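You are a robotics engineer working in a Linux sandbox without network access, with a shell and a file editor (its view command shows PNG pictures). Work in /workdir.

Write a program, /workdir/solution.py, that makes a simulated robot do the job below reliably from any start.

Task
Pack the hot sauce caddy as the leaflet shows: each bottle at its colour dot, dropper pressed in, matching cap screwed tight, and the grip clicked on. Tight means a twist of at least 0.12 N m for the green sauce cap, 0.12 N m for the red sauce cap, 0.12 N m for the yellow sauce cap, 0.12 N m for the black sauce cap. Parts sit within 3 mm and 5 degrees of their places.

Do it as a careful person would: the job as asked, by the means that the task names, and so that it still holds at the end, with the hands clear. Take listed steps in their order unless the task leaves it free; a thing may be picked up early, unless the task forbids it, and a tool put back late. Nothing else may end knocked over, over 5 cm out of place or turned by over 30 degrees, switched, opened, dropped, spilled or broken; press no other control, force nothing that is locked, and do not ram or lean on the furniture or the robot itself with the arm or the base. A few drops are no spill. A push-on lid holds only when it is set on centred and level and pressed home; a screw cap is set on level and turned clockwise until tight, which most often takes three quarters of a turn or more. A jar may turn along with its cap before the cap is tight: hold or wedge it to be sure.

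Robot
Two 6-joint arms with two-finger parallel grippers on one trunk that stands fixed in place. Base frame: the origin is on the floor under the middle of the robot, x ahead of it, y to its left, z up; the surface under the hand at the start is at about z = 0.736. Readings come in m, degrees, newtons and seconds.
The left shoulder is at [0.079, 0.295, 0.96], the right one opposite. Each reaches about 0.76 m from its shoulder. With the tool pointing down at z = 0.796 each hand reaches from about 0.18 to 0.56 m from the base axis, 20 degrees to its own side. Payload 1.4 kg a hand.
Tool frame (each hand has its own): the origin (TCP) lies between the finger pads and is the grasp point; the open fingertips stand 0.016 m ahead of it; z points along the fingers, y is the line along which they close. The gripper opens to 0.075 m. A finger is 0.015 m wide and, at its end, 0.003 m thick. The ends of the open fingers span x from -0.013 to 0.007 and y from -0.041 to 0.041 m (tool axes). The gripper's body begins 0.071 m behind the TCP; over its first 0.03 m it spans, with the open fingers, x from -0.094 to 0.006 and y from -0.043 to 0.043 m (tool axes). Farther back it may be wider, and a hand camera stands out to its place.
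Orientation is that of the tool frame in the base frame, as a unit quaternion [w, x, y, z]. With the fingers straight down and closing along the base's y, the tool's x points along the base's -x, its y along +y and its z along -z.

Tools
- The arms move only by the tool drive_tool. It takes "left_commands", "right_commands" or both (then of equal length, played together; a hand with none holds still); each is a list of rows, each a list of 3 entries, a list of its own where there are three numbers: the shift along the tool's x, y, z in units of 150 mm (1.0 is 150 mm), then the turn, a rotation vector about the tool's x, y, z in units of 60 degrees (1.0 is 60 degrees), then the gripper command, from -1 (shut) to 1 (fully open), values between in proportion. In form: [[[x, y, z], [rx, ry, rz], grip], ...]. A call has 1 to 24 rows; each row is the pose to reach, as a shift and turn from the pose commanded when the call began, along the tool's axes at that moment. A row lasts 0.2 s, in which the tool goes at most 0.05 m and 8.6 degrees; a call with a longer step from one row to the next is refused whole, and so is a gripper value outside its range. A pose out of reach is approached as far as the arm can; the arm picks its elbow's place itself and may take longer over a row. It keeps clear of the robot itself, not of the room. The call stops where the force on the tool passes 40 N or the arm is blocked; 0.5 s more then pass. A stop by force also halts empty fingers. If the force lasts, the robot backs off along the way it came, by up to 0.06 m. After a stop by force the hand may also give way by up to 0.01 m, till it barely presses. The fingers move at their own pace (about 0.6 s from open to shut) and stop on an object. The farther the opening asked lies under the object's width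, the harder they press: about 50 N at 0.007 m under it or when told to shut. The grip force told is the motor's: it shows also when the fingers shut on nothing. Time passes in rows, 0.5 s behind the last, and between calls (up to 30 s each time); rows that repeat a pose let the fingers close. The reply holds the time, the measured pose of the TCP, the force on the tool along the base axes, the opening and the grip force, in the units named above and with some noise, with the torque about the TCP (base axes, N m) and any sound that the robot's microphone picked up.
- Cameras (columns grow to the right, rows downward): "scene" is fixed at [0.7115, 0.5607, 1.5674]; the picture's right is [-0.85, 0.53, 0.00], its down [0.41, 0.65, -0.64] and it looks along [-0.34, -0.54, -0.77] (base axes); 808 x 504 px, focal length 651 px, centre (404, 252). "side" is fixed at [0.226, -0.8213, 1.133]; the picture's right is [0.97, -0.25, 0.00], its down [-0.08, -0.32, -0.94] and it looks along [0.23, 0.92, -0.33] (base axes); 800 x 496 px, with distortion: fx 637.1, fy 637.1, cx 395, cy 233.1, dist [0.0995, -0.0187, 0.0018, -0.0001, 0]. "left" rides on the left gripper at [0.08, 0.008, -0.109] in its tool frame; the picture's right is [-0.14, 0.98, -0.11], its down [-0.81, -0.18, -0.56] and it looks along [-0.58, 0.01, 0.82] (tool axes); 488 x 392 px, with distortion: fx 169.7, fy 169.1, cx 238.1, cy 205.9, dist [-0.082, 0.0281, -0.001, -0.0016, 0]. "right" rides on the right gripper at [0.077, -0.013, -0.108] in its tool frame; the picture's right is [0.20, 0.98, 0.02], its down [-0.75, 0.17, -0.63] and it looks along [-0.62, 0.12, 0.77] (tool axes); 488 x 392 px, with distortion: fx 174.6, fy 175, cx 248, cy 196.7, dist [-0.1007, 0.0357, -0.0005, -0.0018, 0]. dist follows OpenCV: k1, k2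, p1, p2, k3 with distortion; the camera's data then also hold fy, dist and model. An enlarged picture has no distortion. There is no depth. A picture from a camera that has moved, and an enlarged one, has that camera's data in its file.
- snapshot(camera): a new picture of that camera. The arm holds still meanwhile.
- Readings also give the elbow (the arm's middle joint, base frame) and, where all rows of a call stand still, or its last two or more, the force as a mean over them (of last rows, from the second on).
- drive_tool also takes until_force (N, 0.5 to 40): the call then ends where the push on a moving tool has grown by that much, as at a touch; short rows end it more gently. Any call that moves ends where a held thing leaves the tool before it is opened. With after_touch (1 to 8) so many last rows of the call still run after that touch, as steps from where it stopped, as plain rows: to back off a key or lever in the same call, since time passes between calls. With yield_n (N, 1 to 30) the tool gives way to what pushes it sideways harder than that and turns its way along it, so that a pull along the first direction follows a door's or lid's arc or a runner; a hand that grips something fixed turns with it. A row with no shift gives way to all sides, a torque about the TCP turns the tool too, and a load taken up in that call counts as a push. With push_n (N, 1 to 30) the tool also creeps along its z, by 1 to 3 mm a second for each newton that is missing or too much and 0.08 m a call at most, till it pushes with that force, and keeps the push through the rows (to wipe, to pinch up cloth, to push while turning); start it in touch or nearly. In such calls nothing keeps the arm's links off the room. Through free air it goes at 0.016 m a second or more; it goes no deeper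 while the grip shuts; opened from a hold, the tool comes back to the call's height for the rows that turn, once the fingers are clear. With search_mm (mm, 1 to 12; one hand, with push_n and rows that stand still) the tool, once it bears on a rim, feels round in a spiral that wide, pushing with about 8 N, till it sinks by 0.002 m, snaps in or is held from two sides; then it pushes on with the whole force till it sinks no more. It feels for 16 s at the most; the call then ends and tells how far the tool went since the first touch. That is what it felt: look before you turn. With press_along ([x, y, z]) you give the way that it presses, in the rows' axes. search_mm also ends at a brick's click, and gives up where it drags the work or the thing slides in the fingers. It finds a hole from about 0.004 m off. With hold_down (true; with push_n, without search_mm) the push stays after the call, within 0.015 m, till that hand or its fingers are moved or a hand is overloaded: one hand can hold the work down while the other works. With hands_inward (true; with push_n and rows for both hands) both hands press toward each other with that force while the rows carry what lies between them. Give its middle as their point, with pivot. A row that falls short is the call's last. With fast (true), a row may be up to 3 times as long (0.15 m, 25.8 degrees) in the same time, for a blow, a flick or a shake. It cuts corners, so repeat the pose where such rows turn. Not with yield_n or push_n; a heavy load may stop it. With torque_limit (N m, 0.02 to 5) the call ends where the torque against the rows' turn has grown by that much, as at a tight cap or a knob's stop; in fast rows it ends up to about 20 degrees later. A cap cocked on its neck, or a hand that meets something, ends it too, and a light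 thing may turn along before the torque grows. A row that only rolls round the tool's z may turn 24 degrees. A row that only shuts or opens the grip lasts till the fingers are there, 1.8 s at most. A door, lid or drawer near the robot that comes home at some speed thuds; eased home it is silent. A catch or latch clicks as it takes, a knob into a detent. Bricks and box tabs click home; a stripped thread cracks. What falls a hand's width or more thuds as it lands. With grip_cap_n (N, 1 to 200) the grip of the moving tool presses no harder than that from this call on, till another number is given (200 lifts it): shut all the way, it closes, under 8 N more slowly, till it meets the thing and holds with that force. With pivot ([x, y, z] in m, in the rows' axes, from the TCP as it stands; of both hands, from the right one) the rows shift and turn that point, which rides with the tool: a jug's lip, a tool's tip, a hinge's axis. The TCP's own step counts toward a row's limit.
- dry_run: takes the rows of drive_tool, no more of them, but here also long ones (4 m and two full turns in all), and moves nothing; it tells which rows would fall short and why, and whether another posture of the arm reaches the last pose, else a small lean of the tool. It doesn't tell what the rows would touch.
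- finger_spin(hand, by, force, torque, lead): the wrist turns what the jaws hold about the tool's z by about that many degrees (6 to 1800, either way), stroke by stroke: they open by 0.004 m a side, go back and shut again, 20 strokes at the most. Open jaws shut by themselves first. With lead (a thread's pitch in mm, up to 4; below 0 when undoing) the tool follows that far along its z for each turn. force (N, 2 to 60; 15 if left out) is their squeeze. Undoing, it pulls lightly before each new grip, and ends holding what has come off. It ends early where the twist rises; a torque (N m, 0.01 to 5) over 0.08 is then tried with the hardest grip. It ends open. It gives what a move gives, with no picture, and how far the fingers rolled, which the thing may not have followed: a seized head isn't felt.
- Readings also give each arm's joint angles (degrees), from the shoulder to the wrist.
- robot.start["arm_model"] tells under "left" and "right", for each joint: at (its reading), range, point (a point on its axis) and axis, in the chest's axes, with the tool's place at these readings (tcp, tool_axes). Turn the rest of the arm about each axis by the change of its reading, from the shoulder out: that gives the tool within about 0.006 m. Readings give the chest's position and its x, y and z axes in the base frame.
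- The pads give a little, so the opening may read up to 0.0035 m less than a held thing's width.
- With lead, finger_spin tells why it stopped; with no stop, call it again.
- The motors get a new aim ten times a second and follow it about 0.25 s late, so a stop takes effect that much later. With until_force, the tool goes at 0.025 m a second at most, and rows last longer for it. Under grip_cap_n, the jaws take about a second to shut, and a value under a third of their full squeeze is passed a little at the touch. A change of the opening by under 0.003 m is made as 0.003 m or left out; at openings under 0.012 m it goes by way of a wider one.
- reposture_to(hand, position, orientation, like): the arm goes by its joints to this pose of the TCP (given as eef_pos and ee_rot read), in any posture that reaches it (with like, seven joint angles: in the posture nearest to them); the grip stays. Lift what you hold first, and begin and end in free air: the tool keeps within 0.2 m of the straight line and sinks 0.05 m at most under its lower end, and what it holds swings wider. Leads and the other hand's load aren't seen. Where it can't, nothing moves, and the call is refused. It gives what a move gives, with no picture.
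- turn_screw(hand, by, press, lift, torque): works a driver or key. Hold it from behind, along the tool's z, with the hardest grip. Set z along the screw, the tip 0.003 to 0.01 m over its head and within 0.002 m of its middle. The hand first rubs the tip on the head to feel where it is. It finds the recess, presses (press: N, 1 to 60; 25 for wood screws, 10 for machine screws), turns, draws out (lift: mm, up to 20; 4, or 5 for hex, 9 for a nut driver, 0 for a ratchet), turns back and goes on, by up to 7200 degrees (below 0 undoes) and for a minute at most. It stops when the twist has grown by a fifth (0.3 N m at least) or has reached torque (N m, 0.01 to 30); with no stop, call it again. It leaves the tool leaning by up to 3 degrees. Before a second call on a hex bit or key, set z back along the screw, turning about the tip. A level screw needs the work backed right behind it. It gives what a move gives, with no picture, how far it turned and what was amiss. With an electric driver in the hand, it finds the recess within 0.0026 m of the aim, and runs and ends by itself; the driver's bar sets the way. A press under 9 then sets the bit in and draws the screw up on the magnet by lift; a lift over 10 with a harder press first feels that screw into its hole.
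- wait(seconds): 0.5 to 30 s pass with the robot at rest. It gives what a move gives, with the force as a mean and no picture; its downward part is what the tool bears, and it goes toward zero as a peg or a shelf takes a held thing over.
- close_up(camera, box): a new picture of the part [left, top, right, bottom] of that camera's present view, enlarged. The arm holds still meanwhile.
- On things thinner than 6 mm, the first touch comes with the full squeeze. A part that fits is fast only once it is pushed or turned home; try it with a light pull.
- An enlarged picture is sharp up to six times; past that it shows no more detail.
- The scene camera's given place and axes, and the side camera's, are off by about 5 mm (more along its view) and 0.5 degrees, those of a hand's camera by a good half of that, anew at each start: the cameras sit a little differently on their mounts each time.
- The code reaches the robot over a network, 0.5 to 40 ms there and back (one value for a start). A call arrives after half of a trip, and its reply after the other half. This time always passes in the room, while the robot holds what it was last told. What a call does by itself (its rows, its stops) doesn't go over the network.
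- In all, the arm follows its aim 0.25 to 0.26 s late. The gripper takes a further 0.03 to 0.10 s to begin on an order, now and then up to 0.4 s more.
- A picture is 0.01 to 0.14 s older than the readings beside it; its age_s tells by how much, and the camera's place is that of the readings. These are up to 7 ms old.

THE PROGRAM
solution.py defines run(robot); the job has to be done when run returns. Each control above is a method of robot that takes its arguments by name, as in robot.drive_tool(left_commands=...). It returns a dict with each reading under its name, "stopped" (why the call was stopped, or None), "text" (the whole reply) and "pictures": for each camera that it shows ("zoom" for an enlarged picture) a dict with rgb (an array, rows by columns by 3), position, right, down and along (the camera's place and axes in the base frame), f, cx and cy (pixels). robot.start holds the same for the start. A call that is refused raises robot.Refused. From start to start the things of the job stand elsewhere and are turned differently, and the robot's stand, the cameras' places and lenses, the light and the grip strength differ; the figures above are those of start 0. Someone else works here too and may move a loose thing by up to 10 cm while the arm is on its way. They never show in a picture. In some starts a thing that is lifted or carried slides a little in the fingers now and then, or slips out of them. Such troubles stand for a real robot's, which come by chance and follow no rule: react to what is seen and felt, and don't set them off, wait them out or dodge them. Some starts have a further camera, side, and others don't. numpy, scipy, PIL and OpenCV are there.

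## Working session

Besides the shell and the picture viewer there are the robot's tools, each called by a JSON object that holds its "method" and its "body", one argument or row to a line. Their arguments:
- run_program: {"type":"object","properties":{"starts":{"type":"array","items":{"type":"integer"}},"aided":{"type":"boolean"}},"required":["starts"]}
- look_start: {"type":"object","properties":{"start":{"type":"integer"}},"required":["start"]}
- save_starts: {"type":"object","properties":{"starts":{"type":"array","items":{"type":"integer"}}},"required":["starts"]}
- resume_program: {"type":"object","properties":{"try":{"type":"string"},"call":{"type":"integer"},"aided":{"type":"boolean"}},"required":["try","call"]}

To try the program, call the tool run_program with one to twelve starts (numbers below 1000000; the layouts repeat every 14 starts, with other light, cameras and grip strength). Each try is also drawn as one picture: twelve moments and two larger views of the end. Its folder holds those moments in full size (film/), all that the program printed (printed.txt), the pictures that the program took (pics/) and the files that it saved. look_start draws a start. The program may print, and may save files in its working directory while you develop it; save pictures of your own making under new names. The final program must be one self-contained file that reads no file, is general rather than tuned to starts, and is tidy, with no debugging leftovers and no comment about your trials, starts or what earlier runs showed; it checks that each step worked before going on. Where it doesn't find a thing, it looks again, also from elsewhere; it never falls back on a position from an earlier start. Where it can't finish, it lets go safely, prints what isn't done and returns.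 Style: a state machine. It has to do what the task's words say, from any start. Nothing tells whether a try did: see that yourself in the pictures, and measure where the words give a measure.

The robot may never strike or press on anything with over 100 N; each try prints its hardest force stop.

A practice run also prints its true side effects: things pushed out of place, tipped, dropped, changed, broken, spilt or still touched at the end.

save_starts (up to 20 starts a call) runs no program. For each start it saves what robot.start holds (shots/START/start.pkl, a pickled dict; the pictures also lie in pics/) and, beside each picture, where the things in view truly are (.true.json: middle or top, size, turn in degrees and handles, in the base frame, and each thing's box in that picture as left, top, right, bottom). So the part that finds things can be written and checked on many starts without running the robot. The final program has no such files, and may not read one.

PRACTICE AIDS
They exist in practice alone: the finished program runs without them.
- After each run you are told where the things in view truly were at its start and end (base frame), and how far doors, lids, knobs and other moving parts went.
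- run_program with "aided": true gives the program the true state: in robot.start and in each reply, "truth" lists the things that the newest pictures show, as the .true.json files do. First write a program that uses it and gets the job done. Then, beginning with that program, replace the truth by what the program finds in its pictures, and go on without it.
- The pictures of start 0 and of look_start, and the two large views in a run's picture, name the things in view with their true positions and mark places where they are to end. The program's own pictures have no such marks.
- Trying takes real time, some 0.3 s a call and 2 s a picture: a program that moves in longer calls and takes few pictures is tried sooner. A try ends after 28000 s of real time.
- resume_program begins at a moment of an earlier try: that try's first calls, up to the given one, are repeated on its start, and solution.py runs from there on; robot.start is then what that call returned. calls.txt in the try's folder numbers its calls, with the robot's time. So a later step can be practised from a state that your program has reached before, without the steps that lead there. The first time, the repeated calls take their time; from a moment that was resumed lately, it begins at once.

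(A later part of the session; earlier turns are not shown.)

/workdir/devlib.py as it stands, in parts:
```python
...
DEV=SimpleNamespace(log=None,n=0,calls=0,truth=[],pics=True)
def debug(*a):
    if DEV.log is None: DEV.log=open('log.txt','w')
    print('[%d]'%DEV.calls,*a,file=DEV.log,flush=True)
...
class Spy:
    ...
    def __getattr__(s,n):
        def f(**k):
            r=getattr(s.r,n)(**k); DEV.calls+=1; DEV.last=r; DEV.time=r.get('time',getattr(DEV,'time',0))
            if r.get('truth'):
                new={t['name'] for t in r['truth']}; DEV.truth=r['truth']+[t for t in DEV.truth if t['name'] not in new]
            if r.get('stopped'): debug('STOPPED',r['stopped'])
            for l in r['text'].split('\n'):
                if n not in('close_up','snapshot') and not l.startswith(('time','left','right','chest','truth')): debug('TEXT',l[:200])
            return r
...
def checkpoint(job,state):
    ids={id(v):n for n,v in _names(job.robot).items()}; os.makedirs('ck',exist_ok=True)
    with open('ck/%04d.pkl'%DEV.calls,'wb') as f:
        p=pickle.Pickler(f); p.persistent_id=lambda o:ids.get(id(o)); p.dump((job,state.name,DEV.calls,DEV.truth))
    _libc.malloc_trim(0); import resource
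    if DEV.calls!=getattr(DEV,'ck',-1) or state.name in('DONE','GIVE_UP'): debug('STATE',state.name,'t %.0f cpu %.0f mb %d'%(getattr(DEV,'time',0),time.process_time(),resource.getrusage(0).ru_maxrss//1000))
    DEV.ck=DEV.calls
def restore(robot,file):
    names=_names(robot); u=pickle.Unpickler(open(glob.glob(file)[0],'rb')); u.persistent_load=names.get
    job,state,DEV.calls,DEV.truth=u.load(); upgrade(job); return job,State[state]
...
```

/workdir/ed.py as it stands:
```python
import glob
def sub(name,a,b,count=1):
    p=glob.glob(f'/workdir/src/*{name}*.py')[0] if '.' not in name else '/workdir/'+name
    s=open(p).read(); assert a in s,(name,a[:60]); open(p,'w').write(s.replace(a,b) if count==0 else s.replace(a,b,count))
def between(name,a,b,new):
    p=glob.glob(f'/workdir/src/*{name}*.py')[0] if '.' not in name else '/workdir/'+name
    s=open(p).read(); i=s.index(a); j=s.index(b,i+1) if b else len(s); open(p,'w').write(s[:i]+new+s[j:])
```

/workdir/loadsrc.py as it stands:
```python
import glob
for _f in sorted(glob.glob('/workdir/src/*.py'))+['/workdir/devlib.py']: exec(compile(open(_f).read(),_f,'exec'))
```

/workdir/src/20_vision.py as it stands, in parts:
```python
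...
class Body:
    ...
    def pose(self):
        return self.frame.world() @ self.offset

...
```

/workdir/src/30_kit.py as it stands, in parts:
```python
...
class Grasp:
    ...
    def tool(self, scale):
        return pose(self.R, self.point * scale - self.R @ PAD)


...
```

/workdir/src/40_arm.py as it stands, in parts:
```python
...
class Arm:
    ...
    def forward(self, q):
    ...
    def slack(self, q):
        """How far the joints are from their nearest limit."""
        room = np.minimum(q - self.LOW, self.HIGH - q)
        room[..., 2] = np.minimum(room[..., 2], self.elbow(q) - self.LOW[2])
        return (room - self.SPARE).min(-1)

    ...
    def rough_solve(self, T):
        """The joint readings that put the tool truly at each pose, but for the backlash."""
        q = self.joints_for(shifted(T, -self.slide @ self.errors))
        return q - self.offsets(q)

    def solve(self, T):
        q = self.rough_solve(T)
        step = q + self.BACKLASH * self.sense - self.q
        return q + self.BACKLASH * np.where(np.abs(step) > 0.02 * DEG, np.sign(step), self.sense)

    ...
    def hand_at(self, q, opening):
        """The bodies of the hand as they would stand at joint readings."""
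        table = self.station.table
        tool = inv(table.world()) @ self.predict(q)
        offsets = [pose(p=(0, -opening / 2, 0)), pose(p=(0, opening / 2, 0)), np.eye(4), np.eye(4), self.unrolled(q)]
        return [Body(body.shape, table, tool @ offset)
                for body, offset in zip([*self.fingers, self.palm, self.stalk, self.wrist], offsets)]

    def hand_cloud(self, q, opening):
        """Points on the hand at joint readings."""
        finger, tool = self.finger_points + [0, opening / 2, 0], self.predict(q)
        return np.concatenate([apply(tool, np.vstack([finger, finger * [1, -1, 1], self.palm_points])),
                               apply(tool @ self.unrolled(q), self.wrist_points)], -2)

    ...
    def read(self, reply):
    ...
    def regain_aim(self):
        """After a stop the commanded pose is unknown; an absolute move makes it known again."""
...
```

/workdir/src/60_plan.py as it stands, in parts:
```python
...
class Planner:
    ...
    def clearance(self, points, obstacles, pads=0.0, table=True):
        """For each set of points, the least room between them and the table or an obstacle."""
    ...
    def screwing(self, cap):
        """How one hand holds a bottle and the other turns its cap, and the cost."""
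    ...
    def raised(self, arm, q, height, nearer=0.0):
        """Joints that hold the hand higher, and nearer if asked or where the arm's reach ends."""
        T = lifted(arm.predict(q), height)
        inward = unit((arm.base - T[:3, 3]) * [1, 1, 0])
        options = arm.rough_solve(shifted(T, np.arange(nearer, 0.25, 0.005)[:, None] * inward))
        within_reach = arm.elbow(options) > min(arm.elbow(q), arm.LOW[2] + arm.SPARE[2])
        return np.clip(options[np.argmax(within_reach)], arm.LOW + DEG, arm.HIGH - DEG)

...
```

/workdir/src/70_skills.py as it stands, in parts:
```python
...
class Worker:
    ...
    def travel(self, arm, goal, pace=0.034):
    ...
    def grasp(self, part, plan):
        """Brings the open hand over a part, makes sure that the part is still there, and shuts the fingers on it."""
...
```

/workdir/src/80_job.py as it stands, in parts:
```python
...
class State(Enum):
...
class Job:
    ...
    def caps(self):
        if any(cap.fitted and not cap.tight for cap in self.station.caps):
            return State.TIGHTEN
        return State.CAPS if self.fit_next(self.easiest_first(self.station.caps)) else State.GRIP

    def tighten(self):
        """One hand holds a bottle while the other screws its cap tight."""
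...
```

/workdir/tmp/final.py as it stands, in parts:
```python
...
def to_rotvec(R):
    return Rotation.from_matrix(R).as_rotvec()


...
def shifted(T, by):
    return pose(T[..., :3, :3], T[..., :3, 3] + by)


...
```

```bash
cd /workdir; cat L; grep -v "  fit\|settle\|candidate\|route\|found" runs/035_start0/log.txt | sed -n '1,95p' | cut -c1-210
```

```text
#!/bin/bash
# L run from to [width] [-f]
awk -v a=$2 -v b=$3 '{n=substr($1,2)+0} n>=a&&n<=b' /workdir/runs/$1/log.txt | { [ "$5" = -f ] && grep -v "settle\|route" || grep -v "  fit\|settle\|route\|candidate"; } | sed 's/  */ /g;s/\[ /[/g' | cut -c1-${4:-150}
[0] STATE SURVEY t 0 cpu 0 mb 95
[103] STATE CADDY t 9 cpu 18 mb 520
[103] berth 2.5 [390.0   0.0 738.2] 0.0
[115] grasp caddy [559.2  32.1 763.0] yaw -16.6 tilt 0.0 | true [558.0  30.0 762.0] yaw -17.0 tilt 0 miss 0.9 gap 7.3 of 7.5
[120] held caddy [559.5  32.0 780.1] yaw -17.3 tilt 0.2 | true [558.0  30.0 779.0] yaw -17.0 tilt 0 [ 0.1 -0.1  0.0] [-0.5  0.0 -0.6]
[139] put down caddy [389.9   0.2 763.6] yaw 0.0 tilt 0.0 | true [389.0  -1.0 762.0] yaw 0.0 tilt 0
[139] STATE DOTS t 65 cpu 21 mb 520
[143] dots [[12.0, 0.0, 0.0, 0.0], [0.0, 18.0, 0.0, 0.0], [0.0, 0.0, 12.0, 0.0], [0.0, 0.0, 0.0, 12.0]] [(np.float64(30.0), (3, 1, 2, 0)), (np.float64(54.0), (0, 1, 2, 3))]
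[143] STATE DIVIDERS t 65 cpu 21 mb 520
[143] fetch low divider direct 3.2 plan 3.2 right [-17.4   0.0  37.5] slant 10 goal [389.8   0.2 744.4] 0
[159] grasp low divider [ 570.5 -198.5  768.2] yaw -75.4 tilt 0.2 | true [ 569.0 -200.0  767.0] yaw 104.0 tilt 0 miss 1.6 gap 5.0 of 5.6
[164] held low divider [ 568.8 -198.6  789.0] yaw -75.6 tilt 0.5 | true [ 567.0 -200.0  787.0] yaw 104.0 tilt 0 [-0.0 -0.1  0.3] [-1.1  0.1  0.2]
[174] line_up 7.75 low divider [390.6   0.3 827.9] yaw 89.8 tilt 0.8 | true [389.0  -1.0 826.0] yaw -90.0 tilt 1 || caddy [389.9   0.2 763.9] yaw 0.0 tilt 0.1 | true [389.0  -1.0 762.0] yaw 0.0 tilt 0
[186] line_up 0.45 low divider [390.5   0.5 813.7] yaw 89.8 tilt 0.1 | true [389.0  -1.0 812.0] yaw -90.0 tilt 0 || caddy [389.9   0.1 763.8] yaw 0.0 tilt 0.1 | true [389.0  -1.0 762.0] yaw 0.0 tilt 0
[187] peck 0 [-0.8  0.8 42.6] t[ 0.3 -0.4] y-0.2 of 45.1 [-1.3 -1.1  0.5]
[188] peck 0 [-0.8  0.9 42.5] t[ 0.3 -0.4] y-0.2 of 45.1 [-0.5 -0.8  1.0]
[191] press 8 [ 0.2  0.7 -0.5] t[ 0.1 -0.3] y-0.2 [0.5 0.8 4.3] []
[191] down [ 0.2  0.7 -0.5] t[ 0.1 -0.3] y-0.2 [0.5 0.8 4.3]
[203] inserted [ 0.6 -0.2 -0.2] t[ 0.0 -0.2] y0.1 low divider [389.9   0.7 766.0] yaw 89.9 tilt 0.3 | true [389.0  -1.0 764.0] yaw -90.0 tilt 0 || caddy [389.6   0.2 763.8] yaw -0.2 tilt 0.1 | true [388.0  -1.0
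[203] judge low divider True [ 0.6 -0.2 -0.2] t[ 0.0 -0.2] y0.1
[203] STATE DIVIDERS t 123 cpu 27 mb 520
[203] fetch tall divider direct 1.5 plan 1.5 right [ -0.0  -5.8 158.3] slant 38 goal [389.6   0.2 744.6] 0
[212] grasp tall divider [ 618.4 -178.4  829.3] yaw -76.5 tilt 0.2 | true [ 617.0 -180.0  829.0] yaw 103.0 tilt 0 miss 0.4 gap 46.9 of 47.0
[217] held tall divider [ 618.7 -177.5  851.6] yaw -76.4 tilt 0.3 | true [ 617.0 -179.0  851.0] yaw 103.0 tilt 0 [-0.0 -0.1 -0.1] [-0.9  0.0 -0.1]
[226] line_up 8.43 tall divider [390.9   3.1 894.0] yaw -0.1 tilt 0.3 | true [389.0   2.0 892.0] yaw 180.0 tilt 0 || caddy [389.6   0.1 763.8] yaw -0.2 tilt 0.2 | true [388.0  -1.0 762.0] yaw 0.0 tilt 0
[238] line_up 0.54 tall divider [390.1   0.6 875.1] yaw -0.1 tilt 0.2 | true [388.0  -1.0 873.0] yaw 180.0 tilt 0 || caddy [389.6   0.2 763.8] yaw -0.2 tilt 0.2 | true [388.0  -1.0 762.0] yaw 0.0 tilt 0
[241] peck 0 [-0.8 -0.1 43.1] t[0.4 0.2] y0.1 of 45.1 [-0.6 -0.7  0.2]
[242] peck 0 [-0.9 -0.2 41.6] t[0.5 0.2] y0.1 of 45.1 [-0.8 -0.7 -0.1]
[245] press 8 [-0.2 -1.3 -1.0] t[0.0 0.2] y-0.2 [1.0 0.8 5.5] []
[245] down [-0.2 -1.3 -1.0] t[0.0 0.2] y-0.2 [1.0 0.8 5.5]
[257] inserted [ 0.1  0.1 -0.3] t[0.1 0.1] y-0.1 tall divider [390.0   0.3 827.6] yaw -0.3 tilt 0.3 | true [388.0  -1.0 826.0] yaw 180.0 tilt 0 || caddy [389.5   0.1 763.8] yaw -0.2 tilt 0.2 | true [388.0  -1.0
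[257] judge tall divider True [ 0.1  0.1 -0.3] t[0.1 0.1] y-0.1
[257] STATE DIVIDERS t 164 cpu 29 mb 520
[257] fetch red bottle direct 1.1 plan 1.1 left [  1.2  -0.3 127.4] slant 10 goal [418.3 -26.0 744.4] 0
[267] grasp red bottle [431.0 205.6 812.4] yaw 174.8 tilt 0.2 | true [430.0 205.0 811.0] yaw 142.0 tilt 0 miss 0.9 gap 21.1 of 21.2
[271] held red bottle [431.0 205.6 826.2] yaw 174.8 tilt 0.3 | true [430.0 205.0 825.0] yaw 142.0 tilt 0 [-0.0 -0.0  0.0] [-0.3 -0.3 -0.3]
[280] TROUBLE BOTTLES the caddy isn't where it was
[280] STATE RECOVER t 185 cpu 30 mb 520
[288] STATE SURVEY t 204 cpu 31 mb 520
[381] STATE CADDY t 211 cpu 39 mb 520
[382] TROUBLE BOTTLES the red bottle can't be set down as it is held
[382] STATE RECOVER t 226 cpu 39 mb 520
[403] put down red bottle [368.0 436.6 803.7] yaw -135.0 tilt 0.2 | true [368.0 437.0 801.0] yaw -168.0 tilt 0
[404] STATE SURVEY t 252 cpu 40 mb 520
[456] STATE CADDY t 260 cpu 43 mb 520
[456] fetch red bottle direct 2.0 plan 2.0 left [  2.8  -0.8 127.3] slant 20 goal [399.6 -62.4 744.8] 0
[467] grasp red bottle [367.8 436.6 804.0] yaw -135.7 tilt 0.2 | true [368.0 436.0 801.0] yaw -168.0 tilt 0 miss 0.4 gap 20.8 of 21.2
[472] held red bottle [366.8 436.0 817.4] yaw -135.9 tilt 0.7 | true [366.0 436.0 814.0] yaw -168.0 tilt 1 [-0.2  0.1  0.1] [0.3 0.3 0.2]
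[482] TROUBLE BOTTLES the caddy isn't where it was
[482] STATE RECOVER t 292 cpu 45 mb 520
[489] STATE SURVEY t 306 cpu 45 mb 520
[577] STATE CADDY t 314 cpu 53 mb 520
[588] TROUBLE BOTTLES the caddy isn't where it was
[588] STATE RECOVER t 336 cpu 55 mb 520
[596] STATE SURVEY t 355 cpu 55 mb 520
[696] STATE CADDY t 360 cpu 63 mb 520
[706] TROUBLE BOTTLES the caddy isn't where it was
[706] STATE RECOVER t 379 cpu 64 mb 520
[728] put down red bottle [404.0  86.4 803.8] yaw 164.9 tilt 0.4 | true [403.0  86.0 801.0] yaw 134.0 tilt 0
[729] STATE SURVEY t 408 cpu 65 mb 520
[823] MISSING caddy [345.0 -81.2 764.2] yaw -48.9 tilt 0.0 | true [ 283.0 -106.0  737.0] yaw -63.0 tilt 53
[823] STATE CADDY t 415 cpu 72 mb 520
[823] TROUBLE CADDY the caddy isn't in sight
[832] STATE SURVEY t 437 cpu 72 mb 520
[915] MISSING caddy [345.0 -81.2 764.1] yaw -48.9 tilt 0.0 | true [ 283.0 -106.0  737.0] yaw -64.0 tilt 52
[915] STATE CADDY t 447 cpu 78 mb 520
[915] TROUBLE CADDY the caddy isn't in sight
[924] STATE SURVEY t 467 cpu 78 mb 520
[996] MISSING caddy [345.0 -81.2 764.2] yaw -48.9 tilt 0.0 | true [ 283.0 -106.0  737.0] yaw -64.0 tilt 52
[996] STATE CADDY t 478 cpu 85 mb 520
[996] TROUBLE CADDY the caddy isn't in sight
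[1005] STATE SURVEY t 499 cpu 85 mb 520
[1091] MISSING caddy [345.0 -81.2 764.2] yaw -48.9 tilt 0.0 | true [ 283.0 -106.0  737.0] yaw -64.0 tilt 52
[1091] STATE CADDY t 506 cpu 91 mb 520
[1091] TROUBLE CADDY the caddy isn't in sight
[1100] STATE SURVEY t 526 cpu 91 mb 520
[1182] MISSING caddy [345.1 -81.1 764.2] yaw -48.9 tilt 0.0 | true [ 283.0 -106.0  737.0] yaw -64.0 tilt 52
[1182] STATE CADDY t 534 cpu 98 mb 520
[1182] TROUBLE CADDY the caddy isn't in sight
[1191] STATE SURVEY t 556 cpu 98 mb 520
[1274] MISSING caddy [345.1 -81.1 764.2] yaw -48.9 tilt 0.0 | true [ 283.0 -107.0  737.0] yaw -65.0 tilt 52
[1274] STATE CADDY t 565 cpu 104 mb 520
[1274] TROUBLE CADDY the caddy isn't in sight
[1283] STATE SURVEY t 586 cpu 104 mb 520
[1355] MISSING caddy [345.1 -81.1 764.2] yaw -48.9 tilt 0.0 | true [ 282.0 -107.0  736.0] yaw -65.0 tilt 52
[1355] STATE CADDY t 596 cpu 111 mb 520
[1355] TROUBLE CADDY the caddy isn't in sight
[1364] STATE SURVEY t 618 cpu 111 mb 520
[1450] MISSING caddy [345.1 -81.1 764.2] yaw -48.9 tilt 0.0 | true [ 282.0 -107.0  736.0] yaw -65.0 tilt 52
[1450] STATE CADDY t 624 cpu 117 mb 520
[1450] TROUBLE CADDY the caddy isn't in sight
[1459] STATE SURVEY t 645 cpu 117 mb 520
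[1541] MISSING caddy [345.1 -81.1 764.3] yaw -48.9 tilt 0.0 | true [ 282.0 -107.0  736.0] yaw -65.0 tilt 51
[1541] STATE CADDY t 653 cpu 123 mb 520
[1541] TROUBLE CADDY the caddy isn't in sight
```

View /workdir/runs/035_start0/film.png

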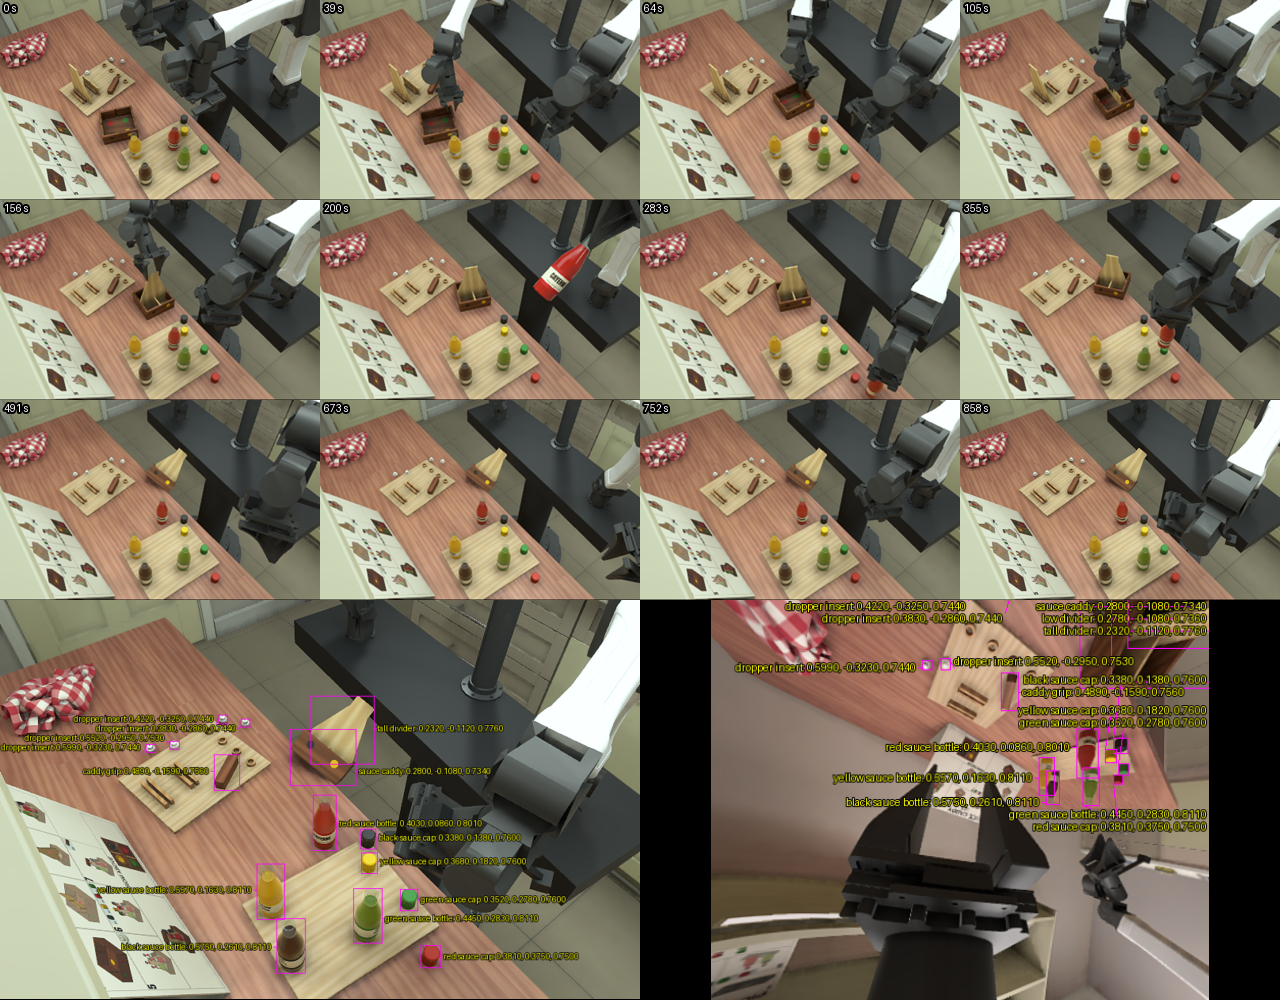

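```bash
cd /workdir && awk '{n=substr($1,2)+0} n>=267&&n<=290' runs/035_start0/log.txt | cut -c1-200; cat mv.py; python mv.py 035_start0 268 275; awk '{n=substr($1,2)+0} n>=508&&n<=536' runs/032_start5/log.txt | cut -c1-170
```

```text
[267] grasp red bottle [431.0 205.6 812.4] yaw 174.8 tilt 0.2 | true [430.0 205.0 811.0] yaw 142.0 tilt 0 miss 0.9 gap 21.1 of 21.2
[271]   fit red bottle x2 6 #146 le 0.94/1.0 d0.6 #147 ri 0.92/0.5 d0.7 #148 sc 0.92/0.9 d0.6
[271] held red bottle [431.0 205.6 826.2] yaw 174.8 tilt 0.3 | true [430.0 205.0 825.0] yaw 142.0 tilt 0 [-0.0 -0.0  0.0] [-0.3 -0.3 -0.3]
[271] route left short 5.2 [15.4 -0.0] 55
[276]   fit caddy x2 0 #149 le !0.16/0.6 d0.0 #150 ri !0.17/0.6 d0.0 #151 sc !0.21/0.6 d0.0 #152 si !0.16/0.7 d0.0
[280]   fit caddy x2 0 #153 le !0.18/0.6 d0.0 #154 ri !0.18/0.6 d0.0 #155 sc !0.21/0.6 d0.0 #156 si !0.20/0.7 d0.0
[280] TROUBLE BOTTLES the caddy isn't where it was
[280] STATE RECOVER t 185 cpu 30 mb 520
[285] route right short 0.0 [30.0 30.0] 75
[286] route left short 1.7 [-1.8 17.3] 62
[288] STATE SURVEY t 204 cpu 31 mb 520
[288] route left short 0.0 [18.1 30.0] 25
[289] route right short 0.0 [30.0 30.0] 25
import pickle,sys,numpy as np
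np.set_printoptions(precision=1,suppress=True,linewidth=200,floatmode='fixed')
def moves(run):
    f=open('/workdir/runs/%s/moves.pkl'%run,'rb'); out=[]
    while True:
        try: out.append(pickle.load(f))
        except EOFError: return out
if __name__=='__main__':
    D=np.pi/180; F=lambda v,p=1:' '.join('%.*f'%(p,x) for x in v)
    for m in moves(sys.argv[1]):
        if int(sys.argv[2])<=m['call']<=int(sys.argv[3]):
            print(m['call'],m['side'][0],m['who'][:6],'q',F(m['q']/D),'| want',F((m['path'][-1]-m['start'])/D),'| miss',F((m['q']-m['path'][-1])/D),'| F',F(m['force'],0))
268 l glide q 15.1 25.0 94.0 48.4 89.0 -4.2 | want 0.0 -1.0 -2.1 3.2 0.0 0.0 | miss 0.1 0.1 -0.0 -0.1 0.1 -0.0 | F 1 0 -3
272 l travel q 44.1 51.4 39.7 77.8 84.8 -29.9 | want 29.1 26.0 -53.6 29.0 -4.7 -25.7 | miss -0.1 0.4 -0.7 0.5 0.5 0.0 | F -3 4 -3
[508]   fit black bottle x2 0 #273 sc 0.89/0.3 d0.7 #274 si 0.92/0.5 d0.7
[508] inserted [-0.1 -0.7 -0.5] t[-0.2  0.3] black bottle [421.8  35.5 823.9] yaw -0.5 tilt 0.7 | true [423.0  31.0 826.0] yaw 99.0 tilt 0 || caddy [388.5   6.5 773.5] ya
[508] judge black bottle True [-0.1 -0.7 -0.5] t[-0.2  0.3]
[508] STATE BOTTLES t 338 cpu 45 mb 531
[508] fetch red bottle direct 1.7 plan 1.7 left [  2.8  -0.8 140.8] slant 20 goal [420.1 -23.0 751.9] 1
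[508] route left short 0.5 [20.4 21.3] 18
[513]   fit red bottle x2 37 #275 le 0.92/1.0 d5.1 #276 ri 0.98/1.0 d0.8 #277 sc 0.97/1.0 d1.2 #278 si 0.97/1.0 d1.3
[520]   settle [2.2 1.2 1.7 1.5 1.5 0.9]
[521] grasp red bottle [581.0 175.6 824.9] yaw -179.4 tilt 0.7 | true [580.0 171.0 829.0] yaw 149.0 tilt 1 miss 0.9 gap 22.6 of 23.6
[526]   fit red bottle x2 32 #279 le 0.90/1.0 d4.7 #280 ri 0.97/1.0 d3.9 #281 sc 0.96/1.0 d3.7 #282 si 0.96/1.0 d4.1
[526] held red bottle [580.5 176.7 838.6] yaw -179.6 tilt 0.7 | true [581.0 172.0 843.0] yaw 149.0 tilt 1 [-0.5  0.4  0.2] [4.9 1.4 0.7]
[526] route left short 6.3 [11.7  3.4] 58
[531]   fit caddy x2 0 #283 ri !0.16/0.6 d0.0 #284 sc !0.19/0.6 d0.0 #285 si !0.06/0.6 d0.0
[535]   fit caddy x2 0 #286 ri !0.19/0.6 d0.0 #287 sc !0.24/0.6 d0.0 #288 si !0.07/0.6 d0.0
[535] TROUBLE BOTTLES the caddy isn't where it was
[535] STATE RECOVER t 358 cpu 46 mb 531
```

```bash
cd /workdir && grep -n "TROUBLE" runs/035_start9/log.txt | cut -c1-120; ./L 035_start9 1080 1420 190 | grep -v "STATE" | head -50; grep -h "route" runs/035*/log.txt | awk '$5>2' | wc -l;  grep -h "route" runs/035*/log.txt | wc -l
```

```text
366:[796] TROUBLE DROPPERS the dropper isn't where it was
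461:[1068] TROUBLE TIGHTEN the right arm was stopped: stopped in row 10 (right hand): the held thing left the tool; the 
479:[1110] TROUBLE TIGHTEN row 1 steps farther than a row can; nothing moved
574:[1476] TROUBLE BOTTLES the hand doesn't get to the yellow bottle
595:[1536] TROUBLE BOTTLES the hand doesn't get to the yellow bottle
618:[1617] TROUBLE BOTTLES row 1 steps farther than a row can; nothing moved
640:[1675] TROUBLE BOTTLES the fingers missed the yellow bottle
662:[1727] TROUBLE BOTTLES the fingers missed the yellow bottle
683:[1788] TROUBLE BOTTLES the hand doesn't get to the yellow bottle
686:[1794] TROUBLE RECOVER row 1 steps farther than a row can; nothing moved
701:[1834] TROUBLE BOTTLES the yellow bottle has been tried too often
[1100] screwing yellow cap right cost 6.3 slant 14 stroke 70
[1110] TROUBLE TIGHTEN row 1 steps farther than a row can; nothing moved
[1142] screwing yellow cap right cost 5.5 slant 14 stroke 75
[1155] grasp yellow bottle [360.9 83.9 818.6] yaw 0.8 tilt 0.9 | true [358.0 79.0 819.0] yaw 29.0 tilt 0 miss 0.6 gap 31.1 of 30.0
[1187] stroke [-0.0 -0.5 -1.1] t[-0.3 -0.1] force 20 twist -0.05 idle 0.07 gap 0.0 [2.9 3.7 0.3] true [356.0 80.0 896.0] yaw -157.0 tilt 1 true [357.0 79.0 819.0] yaw 30.0 tilt 1
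[1200] stroke [-0.0 -0.5 -1.1] t[-0.3 -0.0] force 20 twist -0.04 idle 0.07 gap 0.0 [2.3 3.6 0.5] true [358.0 82.0 897.0] yaw -157.0 tilt 2 true [358.0 80.0 819.0] yaw 31.0 tilt 2
[1213] stroke [-0.0 -0.5 -0.9] t[-0.2 0.1] force 20 twist -0.02 idle 0.07 gap 0.0 [2.3 3.6 0.3] true [358.0 82.0 897.0] yaw -156.0 tilt 2 true [358.0 80.0 819.0] yaw 31.0 tilt 2
[1226] stroke [-0.0 -0.6 -0.9] t[-0.2 0.2] force 20 twist -0.05 idle 0.07 gap 0.0 [3.0 4.2 0.7] true [358.0 82.0 897.0] yaw -156.0 tilt 2 true [358.0 79.0 819.0] yaw 32.0 tilt 2
[1239] stroke [-0.0 -0.6 -0.9] t[-0.2 0.3] force 20 twist -0.06 idle 0.07 gap 0.0 [2.6 3.8 0.7] true [359.0 82.0 897.0] yaw -156.0 tilt 2 true [358.0 79.0 819.0] yaw 32.0 tilt 2
[1252] stroke [0.0 -0.6 -0.8] t[-0.1 0.4] force 20 twist -0.05 idle 0.07 gap 0.0 [2.3 3.5 0.7] true [359.0 82.0 897.0] yaw -156.0 tilt 2 true [359.0 79.0 819.0] yaw 32.0 tilt 2
[1265] stroke [0.0 -0.6 -0.7] t[-0.1 0.4] force 20 twist -0.02 idle 0.07 gap 0.0 [2.7 4.0 0.7] true [359.0 82.0 897.0] yaw -156.0 tilt 2 true [359.0 79.0 819.0] yaw 32.0 tilt 2
[1278] stroke [0.0 -0.6 -0.8] t[-0.1 0.5] force 20 twist -0.06 idle 0.07 gap 0.0 [2.7 3.9 0.3] true [359.0 82.0 897.0] yaw -156.0 tilt 2 true [359.0 79.0 819.0] yaw 32.0 tilt 2
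[1291] stroke [0.0 -0.6 -0.8] t[-0.1 0.5] force 20 twist -0.07 idle 0.07 gap 0.0 [2.6 4.0 0.6] true [359.0 82.0 897.0] yaw -156.0 tilt 2 true [359.0 79.0 820.0] yaw 33.0 tilt 2
[1304] stroke [0.0 -0.6 -0.7] t[-0.1 0.5] force 20 twist -0.07 idle 0.07 gap 0.0 [2.3 3.1 0.6] true [359.0 82.0 897.0] yaw -156.0 tilt 2 true [359.0 79.0 819.0] yaw 33.0 tilt 2
[1317] stroke [0.0 -0.6 -0.8] t[-0.1 0.5] force 20 twist -0.02 idle 0.07 gap 0.0 [3.0 4.5 0.6] true [359.0 82.0 897.0] yaw -156.0 tilt 2 true [359.0 79.0 819.0] yaw 33.0 tilt 2
[1330] stroke [0.0 -0.6 -0.8] t[-0.1 0.5] force 20 twist -0.07 idle 0.07 gap 0.0 [2.0 3.3 0.3] true [359.0 81.0 897.0] yaw -156.0 tilt 2 true [359.0 79.0 819.0] yaw 33.0 tilt 2
[1343] stroke [0.0 -0.6 -0.8] t[-0.1 0.5] force 20 twist -0.04 idle 0.07 gap 0.0 [2.1 3.0 0.4] true [360.0 82.0 897.0] yaw -156.0 tilt 2 true [359.0 79.0 819.0] yaw 33.0 tilt 2
[1356] stroke [0.0 -0.6 -0.8] t[-0.1 0.5] force 20 twist -0.01 idle 0.07 gap 0.0 [3.0 4.1 0.4] true [360.0 82.0 897.0] yaw -156.0 tilt 2 true [359.0 78.0 820.0] yaw 33.0 tilt 2
[1369] stroke [0.0 -0.6 -0.7] t[-0.1 0.6] force 20 twist -0.05 idle 0.07 gap 0.0 [2.9 4.2 0.6] true [360.0 81.0 897.0] yaw -156.0 tilt 2 true [359.0 78.0 819.0] yaw 33.0 tilt 2
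[1382] stroke [0.0 -0.6 -0.7] t[-0.1 0.6] force 20 twist -0.01 idle 0.07 gap 0.0 [3.0 3.6 0.9] true [360.0 81.0 897.0] yaw -156.0 tilt 2 true [359.0 78.0 819.0] yaw 33.0 tilt 2
[1395] stroke [0.0 -0.6 -0.8] t[-0.1 0.6] force 20 twist -0.04 idle 0.07 gap 0.0 [1.7 2.9 0.1] true [360.0 81.0 897.0] yaw -156.0 tilt 2 true [359.0 78.0 819.0] yaw 33.0 tilt 2
[1408] stroke [0.0 -0.6 -0.8] t[-0.1 0.6] force 20 twist -0.04 idle 0.07 gap 0.0 [2.8 4.3 0.7] true [360.0 81.0 897.0] yaw -156.0 tilt 2 true [359.0 78.0 819.0] yaw 33.0 tilt 2
9
793
```

```bash
cd /workdir && ./L 035_start9 1000 1100 170 | tail -14; sed -n '1064,1075p;1106,1116p' runs/035_start9/calls.txt | tr '\n' ';'; echo; python mv.py 035_start9 1062 1175 | cut -c1-150 | awk 'NR<24 || NR>32'
```

```text
[1003] stroke [0.0 0.0 -0.3] t[0.0 -0.0] force 20 twist 0.10 idle 0.07 gap 28.7 [3.8 5.8 5.1] true [353.0 76.0 898.0] yaw 19.0 tilt 3 true [355.0 79.0 820.0] yaw 28.0 til
[1015] stroke [0.0 0.0 -0.3] t[0.0 -0.0] force 20 twist 0.02 idle 0.07 gap 29.0 [3.7 5.0 5.8] true [352.0 74.0 899.0] yaw 5.0 tilt 4 true [354.0 78.0 820.0] yaw 28.0 tilt
[1027] stroke [-0.0 -0.0 1.7] t[-0.0 -0.0] force 20 twist 0.07 idle 0.07 gap 29.0 [4.2 6.4 0.6] true [351.0 74.0 898.0] yaw -60.0 tilt 4 true [354.0 78.0 820.0] yaw 28.0 
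[1040] stroke [-0.1 -0.0 0.1] t[-0.2 -0.2] force 20 twist 0.06 idle 0.07 gap 28.7 [5.0 7.1 3.7] true [350.0 72.0 898.0] yaw -74.0 tilt 5 true [354.0 77.0 820.0] yaw 28.0 
[1056] stroke [-0.0 -0.0 0.3] t[-0.3 -0.3] force 20 twist 0.09 idle 0.07 gap 28.7 [4.6 7.4 5.2] true [353.0 77.0 898.0] yaw -96.0 tilt 2 true [355.0 79.0 820.0] yaw 29.0 
[1068] STOPPED stopped in row 10 (right hand): the held thing left the tool; the commanded pose is now the measured one
[1068] TEXT stopped in row 10 (right hand): the held thing left the tool; the commanded pose is now the measured one
[1068] TROUBLE TIGHTEN the right arm was stopped: stopped in row 10 (right hand): the held thing left the tool; the commanded pose is now the measured one
[1068] STATE RECOVER t 830 cpu 73 mb 474
[1082] STATE SURVEY t 857 cpu 73 mb 474
[1100] STATE CADDY t 864 cpu 75 mb 474
[1100] screwing yellow cap right cost 6.3 slant 14 stroke 70
1064 823.1 s drive_tool;1065 824.4 s drive_tool;1066 825.7 s drive_tool;1067 827.4 s drive_tool;1068 829.8 s drive_tool;1069 831.4 s wait;1070 832.1 s reposture_to;1071 833.0 s drive_tool;1072 834.5 s drive_tool;1073 836.0 s drive_tool;1074 837.3 s drive_tool;1075 842.8 s drive_tool;1106 869.9 s close_up;1107 869.9 s close_up;1108 870.3 s close_up;1109 870.4 s close_up;1110 870.4 s close_up;1111 872.2 s wait;1112 872.9 s reposture_to;1113 873.9 s drive_tool;1114 875.4 s drive_tool;1115 876.9 s drive_tool;1116 878.2 s drive_tool;
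1063 r settle q 53.7 47.4 49.4 81.9 83.1 -89.2 | want 1.0 4.0 -6.2 1.5 -4.2 -0.6 | miss -1.0 -3.1 4.6 -0.3 4.2 0.5 | F 2 -4 -1
1064 r settle q 53.7 47.5 49.3 82.0 83.1 -89.2 | want 1.0 3.1 -4.6 0.3 -4.2 -0.5 | miss -1.0 -3.1 4.5 -0.2 4.2 0.5 | F 4 -2 2
1065 r settle q 53.7 47.5 49.3 82.0 83.1 -89.2 | want 1.0 3.1 -4.5 0.2 -4.2 -0.5 | miss -1.0 -3.0 4.5 -0.2 4.2 0.5 | F 3 -3 2
1066 r settle q 53.7 47.5 49.2 82.1 83.1 -89.4 | want 1.0 3.0 -4.5 0.2 -4.2 -0.5 | miss -0.9 -3.0 4.4 -0.1 4.2 0.3 | F 5 -3 0
1071 r let_go q 55.2 44.0 58.8 74.2 82.0 -52.6 | want 0.0 0.0 0.0 0.0 0.0 0.0 | miss 0.2 0.1 -0.1 0.6 -0.1 0.1 | F -1 -1 -1
1073 r glide q 55.0 45.8 52.3 80.3 82.0 -52.7 | want -0.4 1.0 -6.2 5.3 0.0 -0.3 | miss 0.1 0.8 -0.3 0.8 -0.0 0.1 | F -3 -4 -1
1074 r let_go q 54.9 49.7 40.7 87.5 82.0 -53.0 | want -0.2 2.6 -10.3 6.4 0.0 -0.2 | miss 0.1 1.3 -1.3 0.8 -0.0 -0.1 | F -3 -4 -1
1076 r travel q -3.1 -11.6 107.0 72.1 89.5 3.1 | want -58.5 -60.9 66.2 -15.5 7.2 55.2 | miss 0.4 -0.4 0.1 0.1 0.4 0.8 | F 2 1 1
1077 l let_go q 7.3 55.1 102.8 59.8 12.5 53.1 | want 0.0 0.0 0.0 0.0 0.0 0.0 | miss -0.2 -0.0 -0.0 0.7 0.4 -0.5 | F -1 -1 -2
1079 l glide q 7.5 51.9 104.2 65.2 12.6 53.5 | want 0.3 -3.4 0.4 2.8 -0.0 0.1 | miss -0.0 0.2 0.8 1.4 0.0 0.2 | F 1 1 -2
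1080 l let_go q 7.5 48.2 103.7 71.0 12.6 53.7 | want 0.1 -3.8 -0.3 3.9 -0.0 0.2 | miss -0.0 0.2 -0.3 1.9 0.0 -0.0 | F 0 0 -2
1082 l travel q -17.3 -4.4 102.4 55.3 64.3 -15.8 | want -25.0 -54.1 0.2 -18.2 50.9 -69.8 | miss 0.2 1.4 -1.5 2.4 0.8 0.3 | F 0 -0 -0
1083 l travel q -17.3 -0.1 70.4 87.0 99.3 -42.4 | want -0.4 1.3 -28.1 29.1 34.2 -27.1 | miss 0.4 3.0 -3.9 2.6 0.8 0.5 | F -1 -1 -2
1084 r travel q -17.0 8.5 91.0 66.8 69.2 -52.1 | want -14.2 19.1 -15.4 -5.4 -19.8 -55.5 | miss 0.3 1.0 -0.6 0.1 -0.4 0.3 | F -3 2 -1
1101 r travel q -2.7 -11.5 106.9 73.1 89.5 3.1 | want 13.5 -19.8 15.9 5.2 19.9 54.3 | miss 0.8 -0.2 -0.1 1.1 0.4 0.9 | F 2 -1 1
1103 l travel q -17.4 2.4 70.2 87.1 100.4 -39.4 | want 26.6 35.2 52.9 -66.7 -88.4 131.3 | miss -26.7 -32.6 -53.1 66.8 89.5 -128.3 | F -1 0 -2
1113 l let_go q -17.3 2.4 70.3 87.1 100.4 -39.3 | want 0.0 0.0 0.0 0.0 0.0 0.0 | miss 0.1 -0.1 0.0 0.0 -0.0 -0.0 | F 0 0 0
1115 l glide q -16.0 4.5 63.1 87.0 101.0 -38.2 | want 1.3 2.1 -7.3 5.5 0.5 1.2 | miss -0.1 0.1 0.1 -5.6 0.1 -0.0 | F -2 0 -3
1116 l let_go q -14.5 8.4 51.7 86.9 101.7 -36.4 | want 1.7 3.4 -10.7 -0.3 0.7 1.6 | miss -0.2 0.4 -0.6 0.2 -0.0 0.2 | F -2 0 -3
1117 l travel q -17.4 -5.9 103.6 53.2 63.9 -16.0 | want -3.0 -14.2 52.2 -34.1 -38.2 20.3 | miss 0.0 -0.1 -0.3 0.4 0.4 0.1 | F 2 1 1
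1118 r let_go q -2.6 -11.5 106.9 73.2 89.3 3.1 | want 0.0 0.0 0.0 0.0 0.0 0.0 | miss 0.1 0.0 0.0 0.1 -0.2 0.0 | F -0 -0 -1
1120 r glide q -3.0 -9.6 100.9 78.9 88.7 2.6 | want -0.6 0.9 -5.2 4.5 -0.0 -0.4 | miss 0.2 1.0 -0.7 1.0 -0.6 -0.1 | F -2 1 -2
1121 r let_go q -3.0 -7.1 93.1 85.6 88.1 2.4 | want -0.5 1.4 -7.1 5.7 -0.1 -0.5 | miss 0.5 1.0 -0.7 1.0 -0.5 0.3 | F -1 1 -2
1165 r settle q 54.1 50.1 40.5 87.4 77.9 -90.0 | want 0.2 5.9 -8.7 4.1 1.0 -0.0 | miss -0.1 -6.0 10.5 -4.0 -1.1 0.2 | F -2 -4 -1
1166 r settle q 54.1 49.8 40.3 87.5 77.9 -90.2 | want 0.1 6.0 -10.5 4.0 1.1 -0.2 | miss -0.1 -6.3 10.2 -4.0 -1.2 0.0 | F -4 -4 -1
1167 r settle q 54.1 50.4 39.0 87.5 77.9 -90.2 | want 0.1 6.3 -10.2 4.0 1.2 -0.0 | miss -0.1 -5.7 8.9 -4.0 -1.1 0.0 | F -2 -2 -1
1168 r glide q 54.1 47.0 48.0 83.9 77.8 -90.2 | want 0.1 2.9 1.0 -3.2 1.1 -0.0 | miss -0.1 -6.2 8.0 -0.4 -1.2 -0.0 | F 2 3 10
1169 r settle q 54.1 47.3 47.5 84.4 77.9 -90.2 | want 0.1 6.2 -8.0 0.4 1.2 0.0 | miss -0.0 -6.0 7.5 0.1 -1.2 0.0 | F -3 -3 0
1170 r settle q 54.2 47.1 47.9 84.0 78.0 -90.2 | want 0.0 6.0 -7.5 -0.2 1.2 0.0 | miss -0.0 -6.2 7.8 -0.2 -1.1 -0.0 | F -2 -4 1
1171 r settle q 53.8 47.2 47.7 84.6 77.9 -90.3 | want 0.0 6.2 -7.8 0.3 1.1 0.0 | miss -0.3 -6.1 7.7 0.3 -1.2 -0.1 | F -3 -2 1
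1172 r settle q 54.2 47.4 47.3 84.5 77.9 -89.6 | want 0.3 6.1 -7.7 -0.3 1.2 0.2 | miss 0.0 -5.9 7.3 0.3 -1.1 0.6 | F -3 -4 2
1173 r screw q 52.7 41.9 57.1 65.2 86.9 -13.7 | want -0.3 -1.1 5.7 -20.3 11.2 74.9 | miss -1.1 -4.4 4.1 1.0 -2.2 0.9 | F 3 5 0
```

```bash
cd /workdir && cat solution.py; ls runs/035_start9/ck | tr '\n' ' '; python - <<'E'
from ed import *
sub('devlib.py',"not l.startswith(('time','left','right','chest','truth')): debug('TEXT',l[:200])","not l.startswith(('time','left_e','right_e','left_f','right_f','left_g','right_g','left_j','right_j','left_m','right_m','chest','truth')): debug('TEXT',l[:300])")
E
cat > solution.py <<'E'
exec(open('/workdir/loadsrc.py').read())
def run(robot):
    robot=Spy(robot); job,state=restore(robot,'/workdir/runs/035_start9/ck/1100.pkl'); st=job.station
    orig=st.call
    def call(c,**k):
        r=orig(c,**k); debug(c,len(k.get('left_commands',k.get('right_commands',[]))),[x for x in r.keys()] if DEV.calls<1103 else '', '\n'.join(l for l in r['text'].split('\n') if not l.startswith('truth'))[:1500]); return r
    st.call=call
    try: job.tighten()
    except Exception as e: debug(e)
E
```

```text
exec(open('/workdir/loadsrc.py').read())
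def run(robot): dev_run(robot)
0000.pkl 0101.pkl 0135.pkl 0139.pkl 0229.pkl 0298.pkl 0364.pkl 0426.pkl 0509.pkl 0564.pkl 0631.pkl 0678.pkl 0723.pkl 0796.pkl 0807.pkl 0873.pkl 0902.pkl 0959.pkl 1068.pkl 1082.pkl 1100.pkl 1110.pkl 1122.pkl 1142.pkl 1456.pkl 1476.pkl 1489.pkl 1512.pkl 1536.pkl 1549.pkl 1610.pkl 1617.pkl 1629.pkl 1656.pkl 1675.pkl 1686.pkl 1713.pkl 1727.pkl 1738.pkl 1763.pkl 1788.pkl 1794.pkl 1806.pkl 1834.pkl 
```

{"method": "resume_program", "body": {
  "try": "035_start9",
  "call": 1100
}}

```text
start 9: the program ran to its end; ended at 871 s after 11 calls; force stops 0; side effects: none; picture: runs/036_start9/film.png
truly, at the start (base frame, m): sauce caddy middle [0.535, 0.013, 0.768], turned -17.0 degrees; low divider middle [0.503, -0.206, 0.773], turned 73.0 degrees; tall divider middle [0.574, -0.228, 0.842], turned 73.0 degrees; green sauce bottle middle [0.505, 0.201, 0.822], turned -142.0 degrees; red sauce bottle middle [0.583, 0.171, 0.822], turned -83.0 degrees; yellow sauce bottle middle [0.478, 0.303, 0.822], turned 110.0 degrees; black sauce bottle middle [0.582, 0.288, 0.822], turned 107.0 degrees; caddy grip middle [0.409, -0.189, 0.762], turned 47.0 degrees; dropper insert middle [0.4, -0.129, 0.758], turned -67.0 degrees; green sauce cap middle [0.407, 0.236, 0.765], turned -98.0 degrees; dropper insert middle [0.618, -0.203, 0.758], turned -54.0 degrees; red sauce cap middle [0.402, 0.411, 0.754], turned 162.0 degrees; dropper insert middle [0.451, -0.288, 0.758], turned 136.0 degrees; yellow sauce cap middle [0.372, 0.192, 0.765], turned 94.0 degrees; dropper insert middle [0.365, -0.258, 0.758], turned 92.0 degrees; black sauce cap middle [0.393, 0.308, 0.765], turned -153.0 degrees
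truly, at the end (base frame, m): sauce caddy middle [0.386, 0.049, 0.768], turned 1.0 degrees; low divider middle [0.386, 0.049, 0.77], turned 91.0 degrees; tall divider middle [0.386, 0.049, 0.839], turned 1.0 degrees; green sauce bottle middle [0.355, 0.019, 0.819], turned 137.0 degrees; red sauce bottle middle [0.419, 0.022, 0.819], turned -60.0 degrees; yellow sauce bottle middle [0.357, 0.08, 0.819], turned 29.0 degrees; black sauce bottle middle [0.419, 0.078, 0.819], turned 7.0 degrees; caddy grip middle [0.461, -0.136, 0.762], turned 47.0 degrees; dropper insert middle [0.357, 0.08, 0.895], turned -15.0 degrees; green sauce cap middle [0.407, 0.236, 0.765], turned -98.0 degrees; dropper insert middle [0.419, 0.078, 0.895], turned 22.0 degrees; red sauce cap middle [0.402, 0.411, 0.754], turned 162.0 degrees; dropper insert middle [0.419, 0.022, 0.895], turned 176.0 degrees; yellow sauce cap middle [0.357, 0.08, 0.896], turned -151.0 degrees; dropper insert middle [0.355, 0.019, 0.895], turned 112.0 degrees; black sauce cap middle [0.393, 0.308, 0.765], turned -153.0 degrees
```

```bash
cd /workdir; grep -v "^right_\|^chest\|  fit" runs/036*/log.txt | cut -c1-420 | head -50
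```

```text
[1100] screwing yellow cap right cost 6.3 slant 14 stroke 70
[1100] route right short 0.0 [30.0 30.0] 40
[1101] TEXT right joints allow a turn about the tool's z of: [120.0, -130.0]
[1101] drive_tool 13 ['stopped', 'text', 'time', 'left_eef_pos', 'left_ee_rot', 'left_force', 'left_mean force', 'left_ft_torque', 'left_finger_gap', 'left_grasp_force', 'left_joint angles', 'left_elbow', 'right_eef_pos', 'right_ee_rot', 'right_force', 'right_mean force', 'right_ft_torque', 'right_finger_gap', 'right_grasp_force', 'right_joint angles', 'right_elbow', "right joints allow a turn about the tool's z of",
left_eef_pos: [0.3203, 0.4401, 1.1359]
left_ee_rot: [0.131, 0.197, 0.957, 0.168]
left_force: [-0.1, -0.5, -1.5]
left_mean force: [-0.51, -0.2, -1.45]
left_ft_torque: [-0.02, -0.05, 0.02]
left_finger_gap: 0.0388
left_grasp_force: 0.0
left_joint angles: [-17.3, -0.1, 0.0, 70.4, 87.0, 99.4, -42.5]
left_elbow: [0.078, 0.306, 1.2241]
right joints allow a turn about the tool's z of: [120.0, -130.0]
[1101] route left short 0.6 [30.0  5.9] 18
[1102] TEXT left hand out of reach, approached as far as the arm can: row 1 (row 1: joint 4 at its end (1 is at the shoulder); short by 0.006 m and 1.0 degrees)
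[1102] TEXT left joints allow a turn about the tool's z of: [70.0, -10.0]
[1102] drive_tool 24 ['stopped', 'text', 'time', 'left_eef_pos', 'left_ee_rot', 'left_force', 'left_ft_torque', 'left_finger_gap', 'left_grasp_force', 'left_joint angles', 'left_elbow', 'left hand out of reach, approached as far as the arm can', 'right_eef_pos', 'right_ee_rot', 'right_force', 'right_ft_torque', 'right_finger_gap', 'right_grasp_force', 'right_joint angles', 'right_elbow', "left joints allow a turn abo
left_eef_pos: [0.3238, 0.4395, 1.1311]
left_ee_rot: [0.123, 0.201, 0.958, 0.162]
left_force: [-1.3, -0.2, -1.6]
left_ft_torque: [-0.02, -0.03, -0.04]
left_finger_gap: 0.0458
left_grasp_force: 0.0
left_joint angles: [-17.0, 1.0, 0.0, 70.1, 87.2, 99.4, -42.4]
left_elbow: [0.0839, 0.3068, 1.224]
left hand out of reach, approached as far as the arm can: row 1 (row 1: joint 4 at its end (1 is at the shoulder); short by 0.006 m and 1.0 degrees)
left joints allow a turn about the tool's z of: [70.0, -10.0]
[1103] TEXT left hand out of reach, approached as far as the arm can: row 2 (row 2: joint 4 at its end (1 is at the shoulder); short by 0.009 m and 8.0 degrees)
[1103] TEXT left joints allow a turn about the tool's z of: [80.0, -10.0]
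[1103] drive_tool 9  time: 870.5
left_eef_pos: [0.3248, 0.4431, 1.1251]
left_ee_rot: [0.113, 0.173, 0.965, 0.161]
left_force: [-1.3, -0.2, -1.6]
left_ft_torque: [-0.01, -0.01, -0.05]
left_finger_gap: 0.0458
left_grasp_force: 0.0
left_joint angles: [-17.5, 2.4, 0.0, 70.0, 87.2, 100.2, -39.6]
left_elbow: [0.0891, 0.3089, 1.224]
left hand out of reach, approached as far as the arm can: row 2 (row 2: joint 4 at its end (1 is at the shoulder); short by 0.009 m and 8.0 degrees)
left joints allow a turn about the tool's z of: [80.0, -10.0]
[1110] row 1 steps farther than a row can; nothing moved
```

```bash
cd /workdir && cat > solution.py <<'E'
exec(open('/workdir/loadsrc.py').read())
def run(robot):
    raw=robot; robot=Spy(robot); job,state=restore(robot,'/workdir/runs/035_start9/ck/1100.pkl'); st=job.station; w=job.worker; P=job.planner
    try:
        for a in st.arms: a.regain_aim()
        st.mishaps.clear()
        cap=st.caps[2]; plan=P.screwing(cap); w.grasp(cap.base,plan); arm=plan.turner; w.arm=arm; arm.opening=.035; holder=plan.arm
        stroke=shifted(plan.stroke,cap.pose[:3,3]); w.travel(arm,P.raised(arm,arm.solve(stroke[7]),.035))
        hand=holder.hand_at(holder.q,holder.gap); out=[]
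        debug('stroke q6',arm.rough_solve(stroke)[[0,-1],5]/DEG,holder.q/DEG)
        for g in CAP_GRASPS[1:6:1]:
            T=shifted(pose(rot(2,np.arange(0,-2*np.pi,-10*DEG)))@g.tool(cap.scale),cap.pose[:3,3]); q=arm.rough_solve(T); q=q[arm.slack(q)>0]
            for qq in q:
                M=inv(arm.forward(arm.aim))@arm.forward(qq)
                r=raw.dry_run(right_commands=[[(M[:3,3]/.15).tolist(),(to_rotvec(M[:3,:3])/(60*DEG)).tolist(),0]])
                c=arm.hand_cloud(qq,.035); d=[P.clearance(c[None],[b],table=False)[0]/MM for b in hand]
                debug('%2.0f'%(g.slant/DEG),np.int32(qq/DEG),np.int32(d),[l[:260] for l in r['text'].split('\n') if not l.startswith(('truth','time'))][:3]); out.append((qq,r['text']))
        pickle.dump(out,open('dry.pkl','wb')); checkpoint(job,State.TIGHTEN)
    except Exception as e: debug(traceback.format_exc())
E
```

```text
(no output)
```

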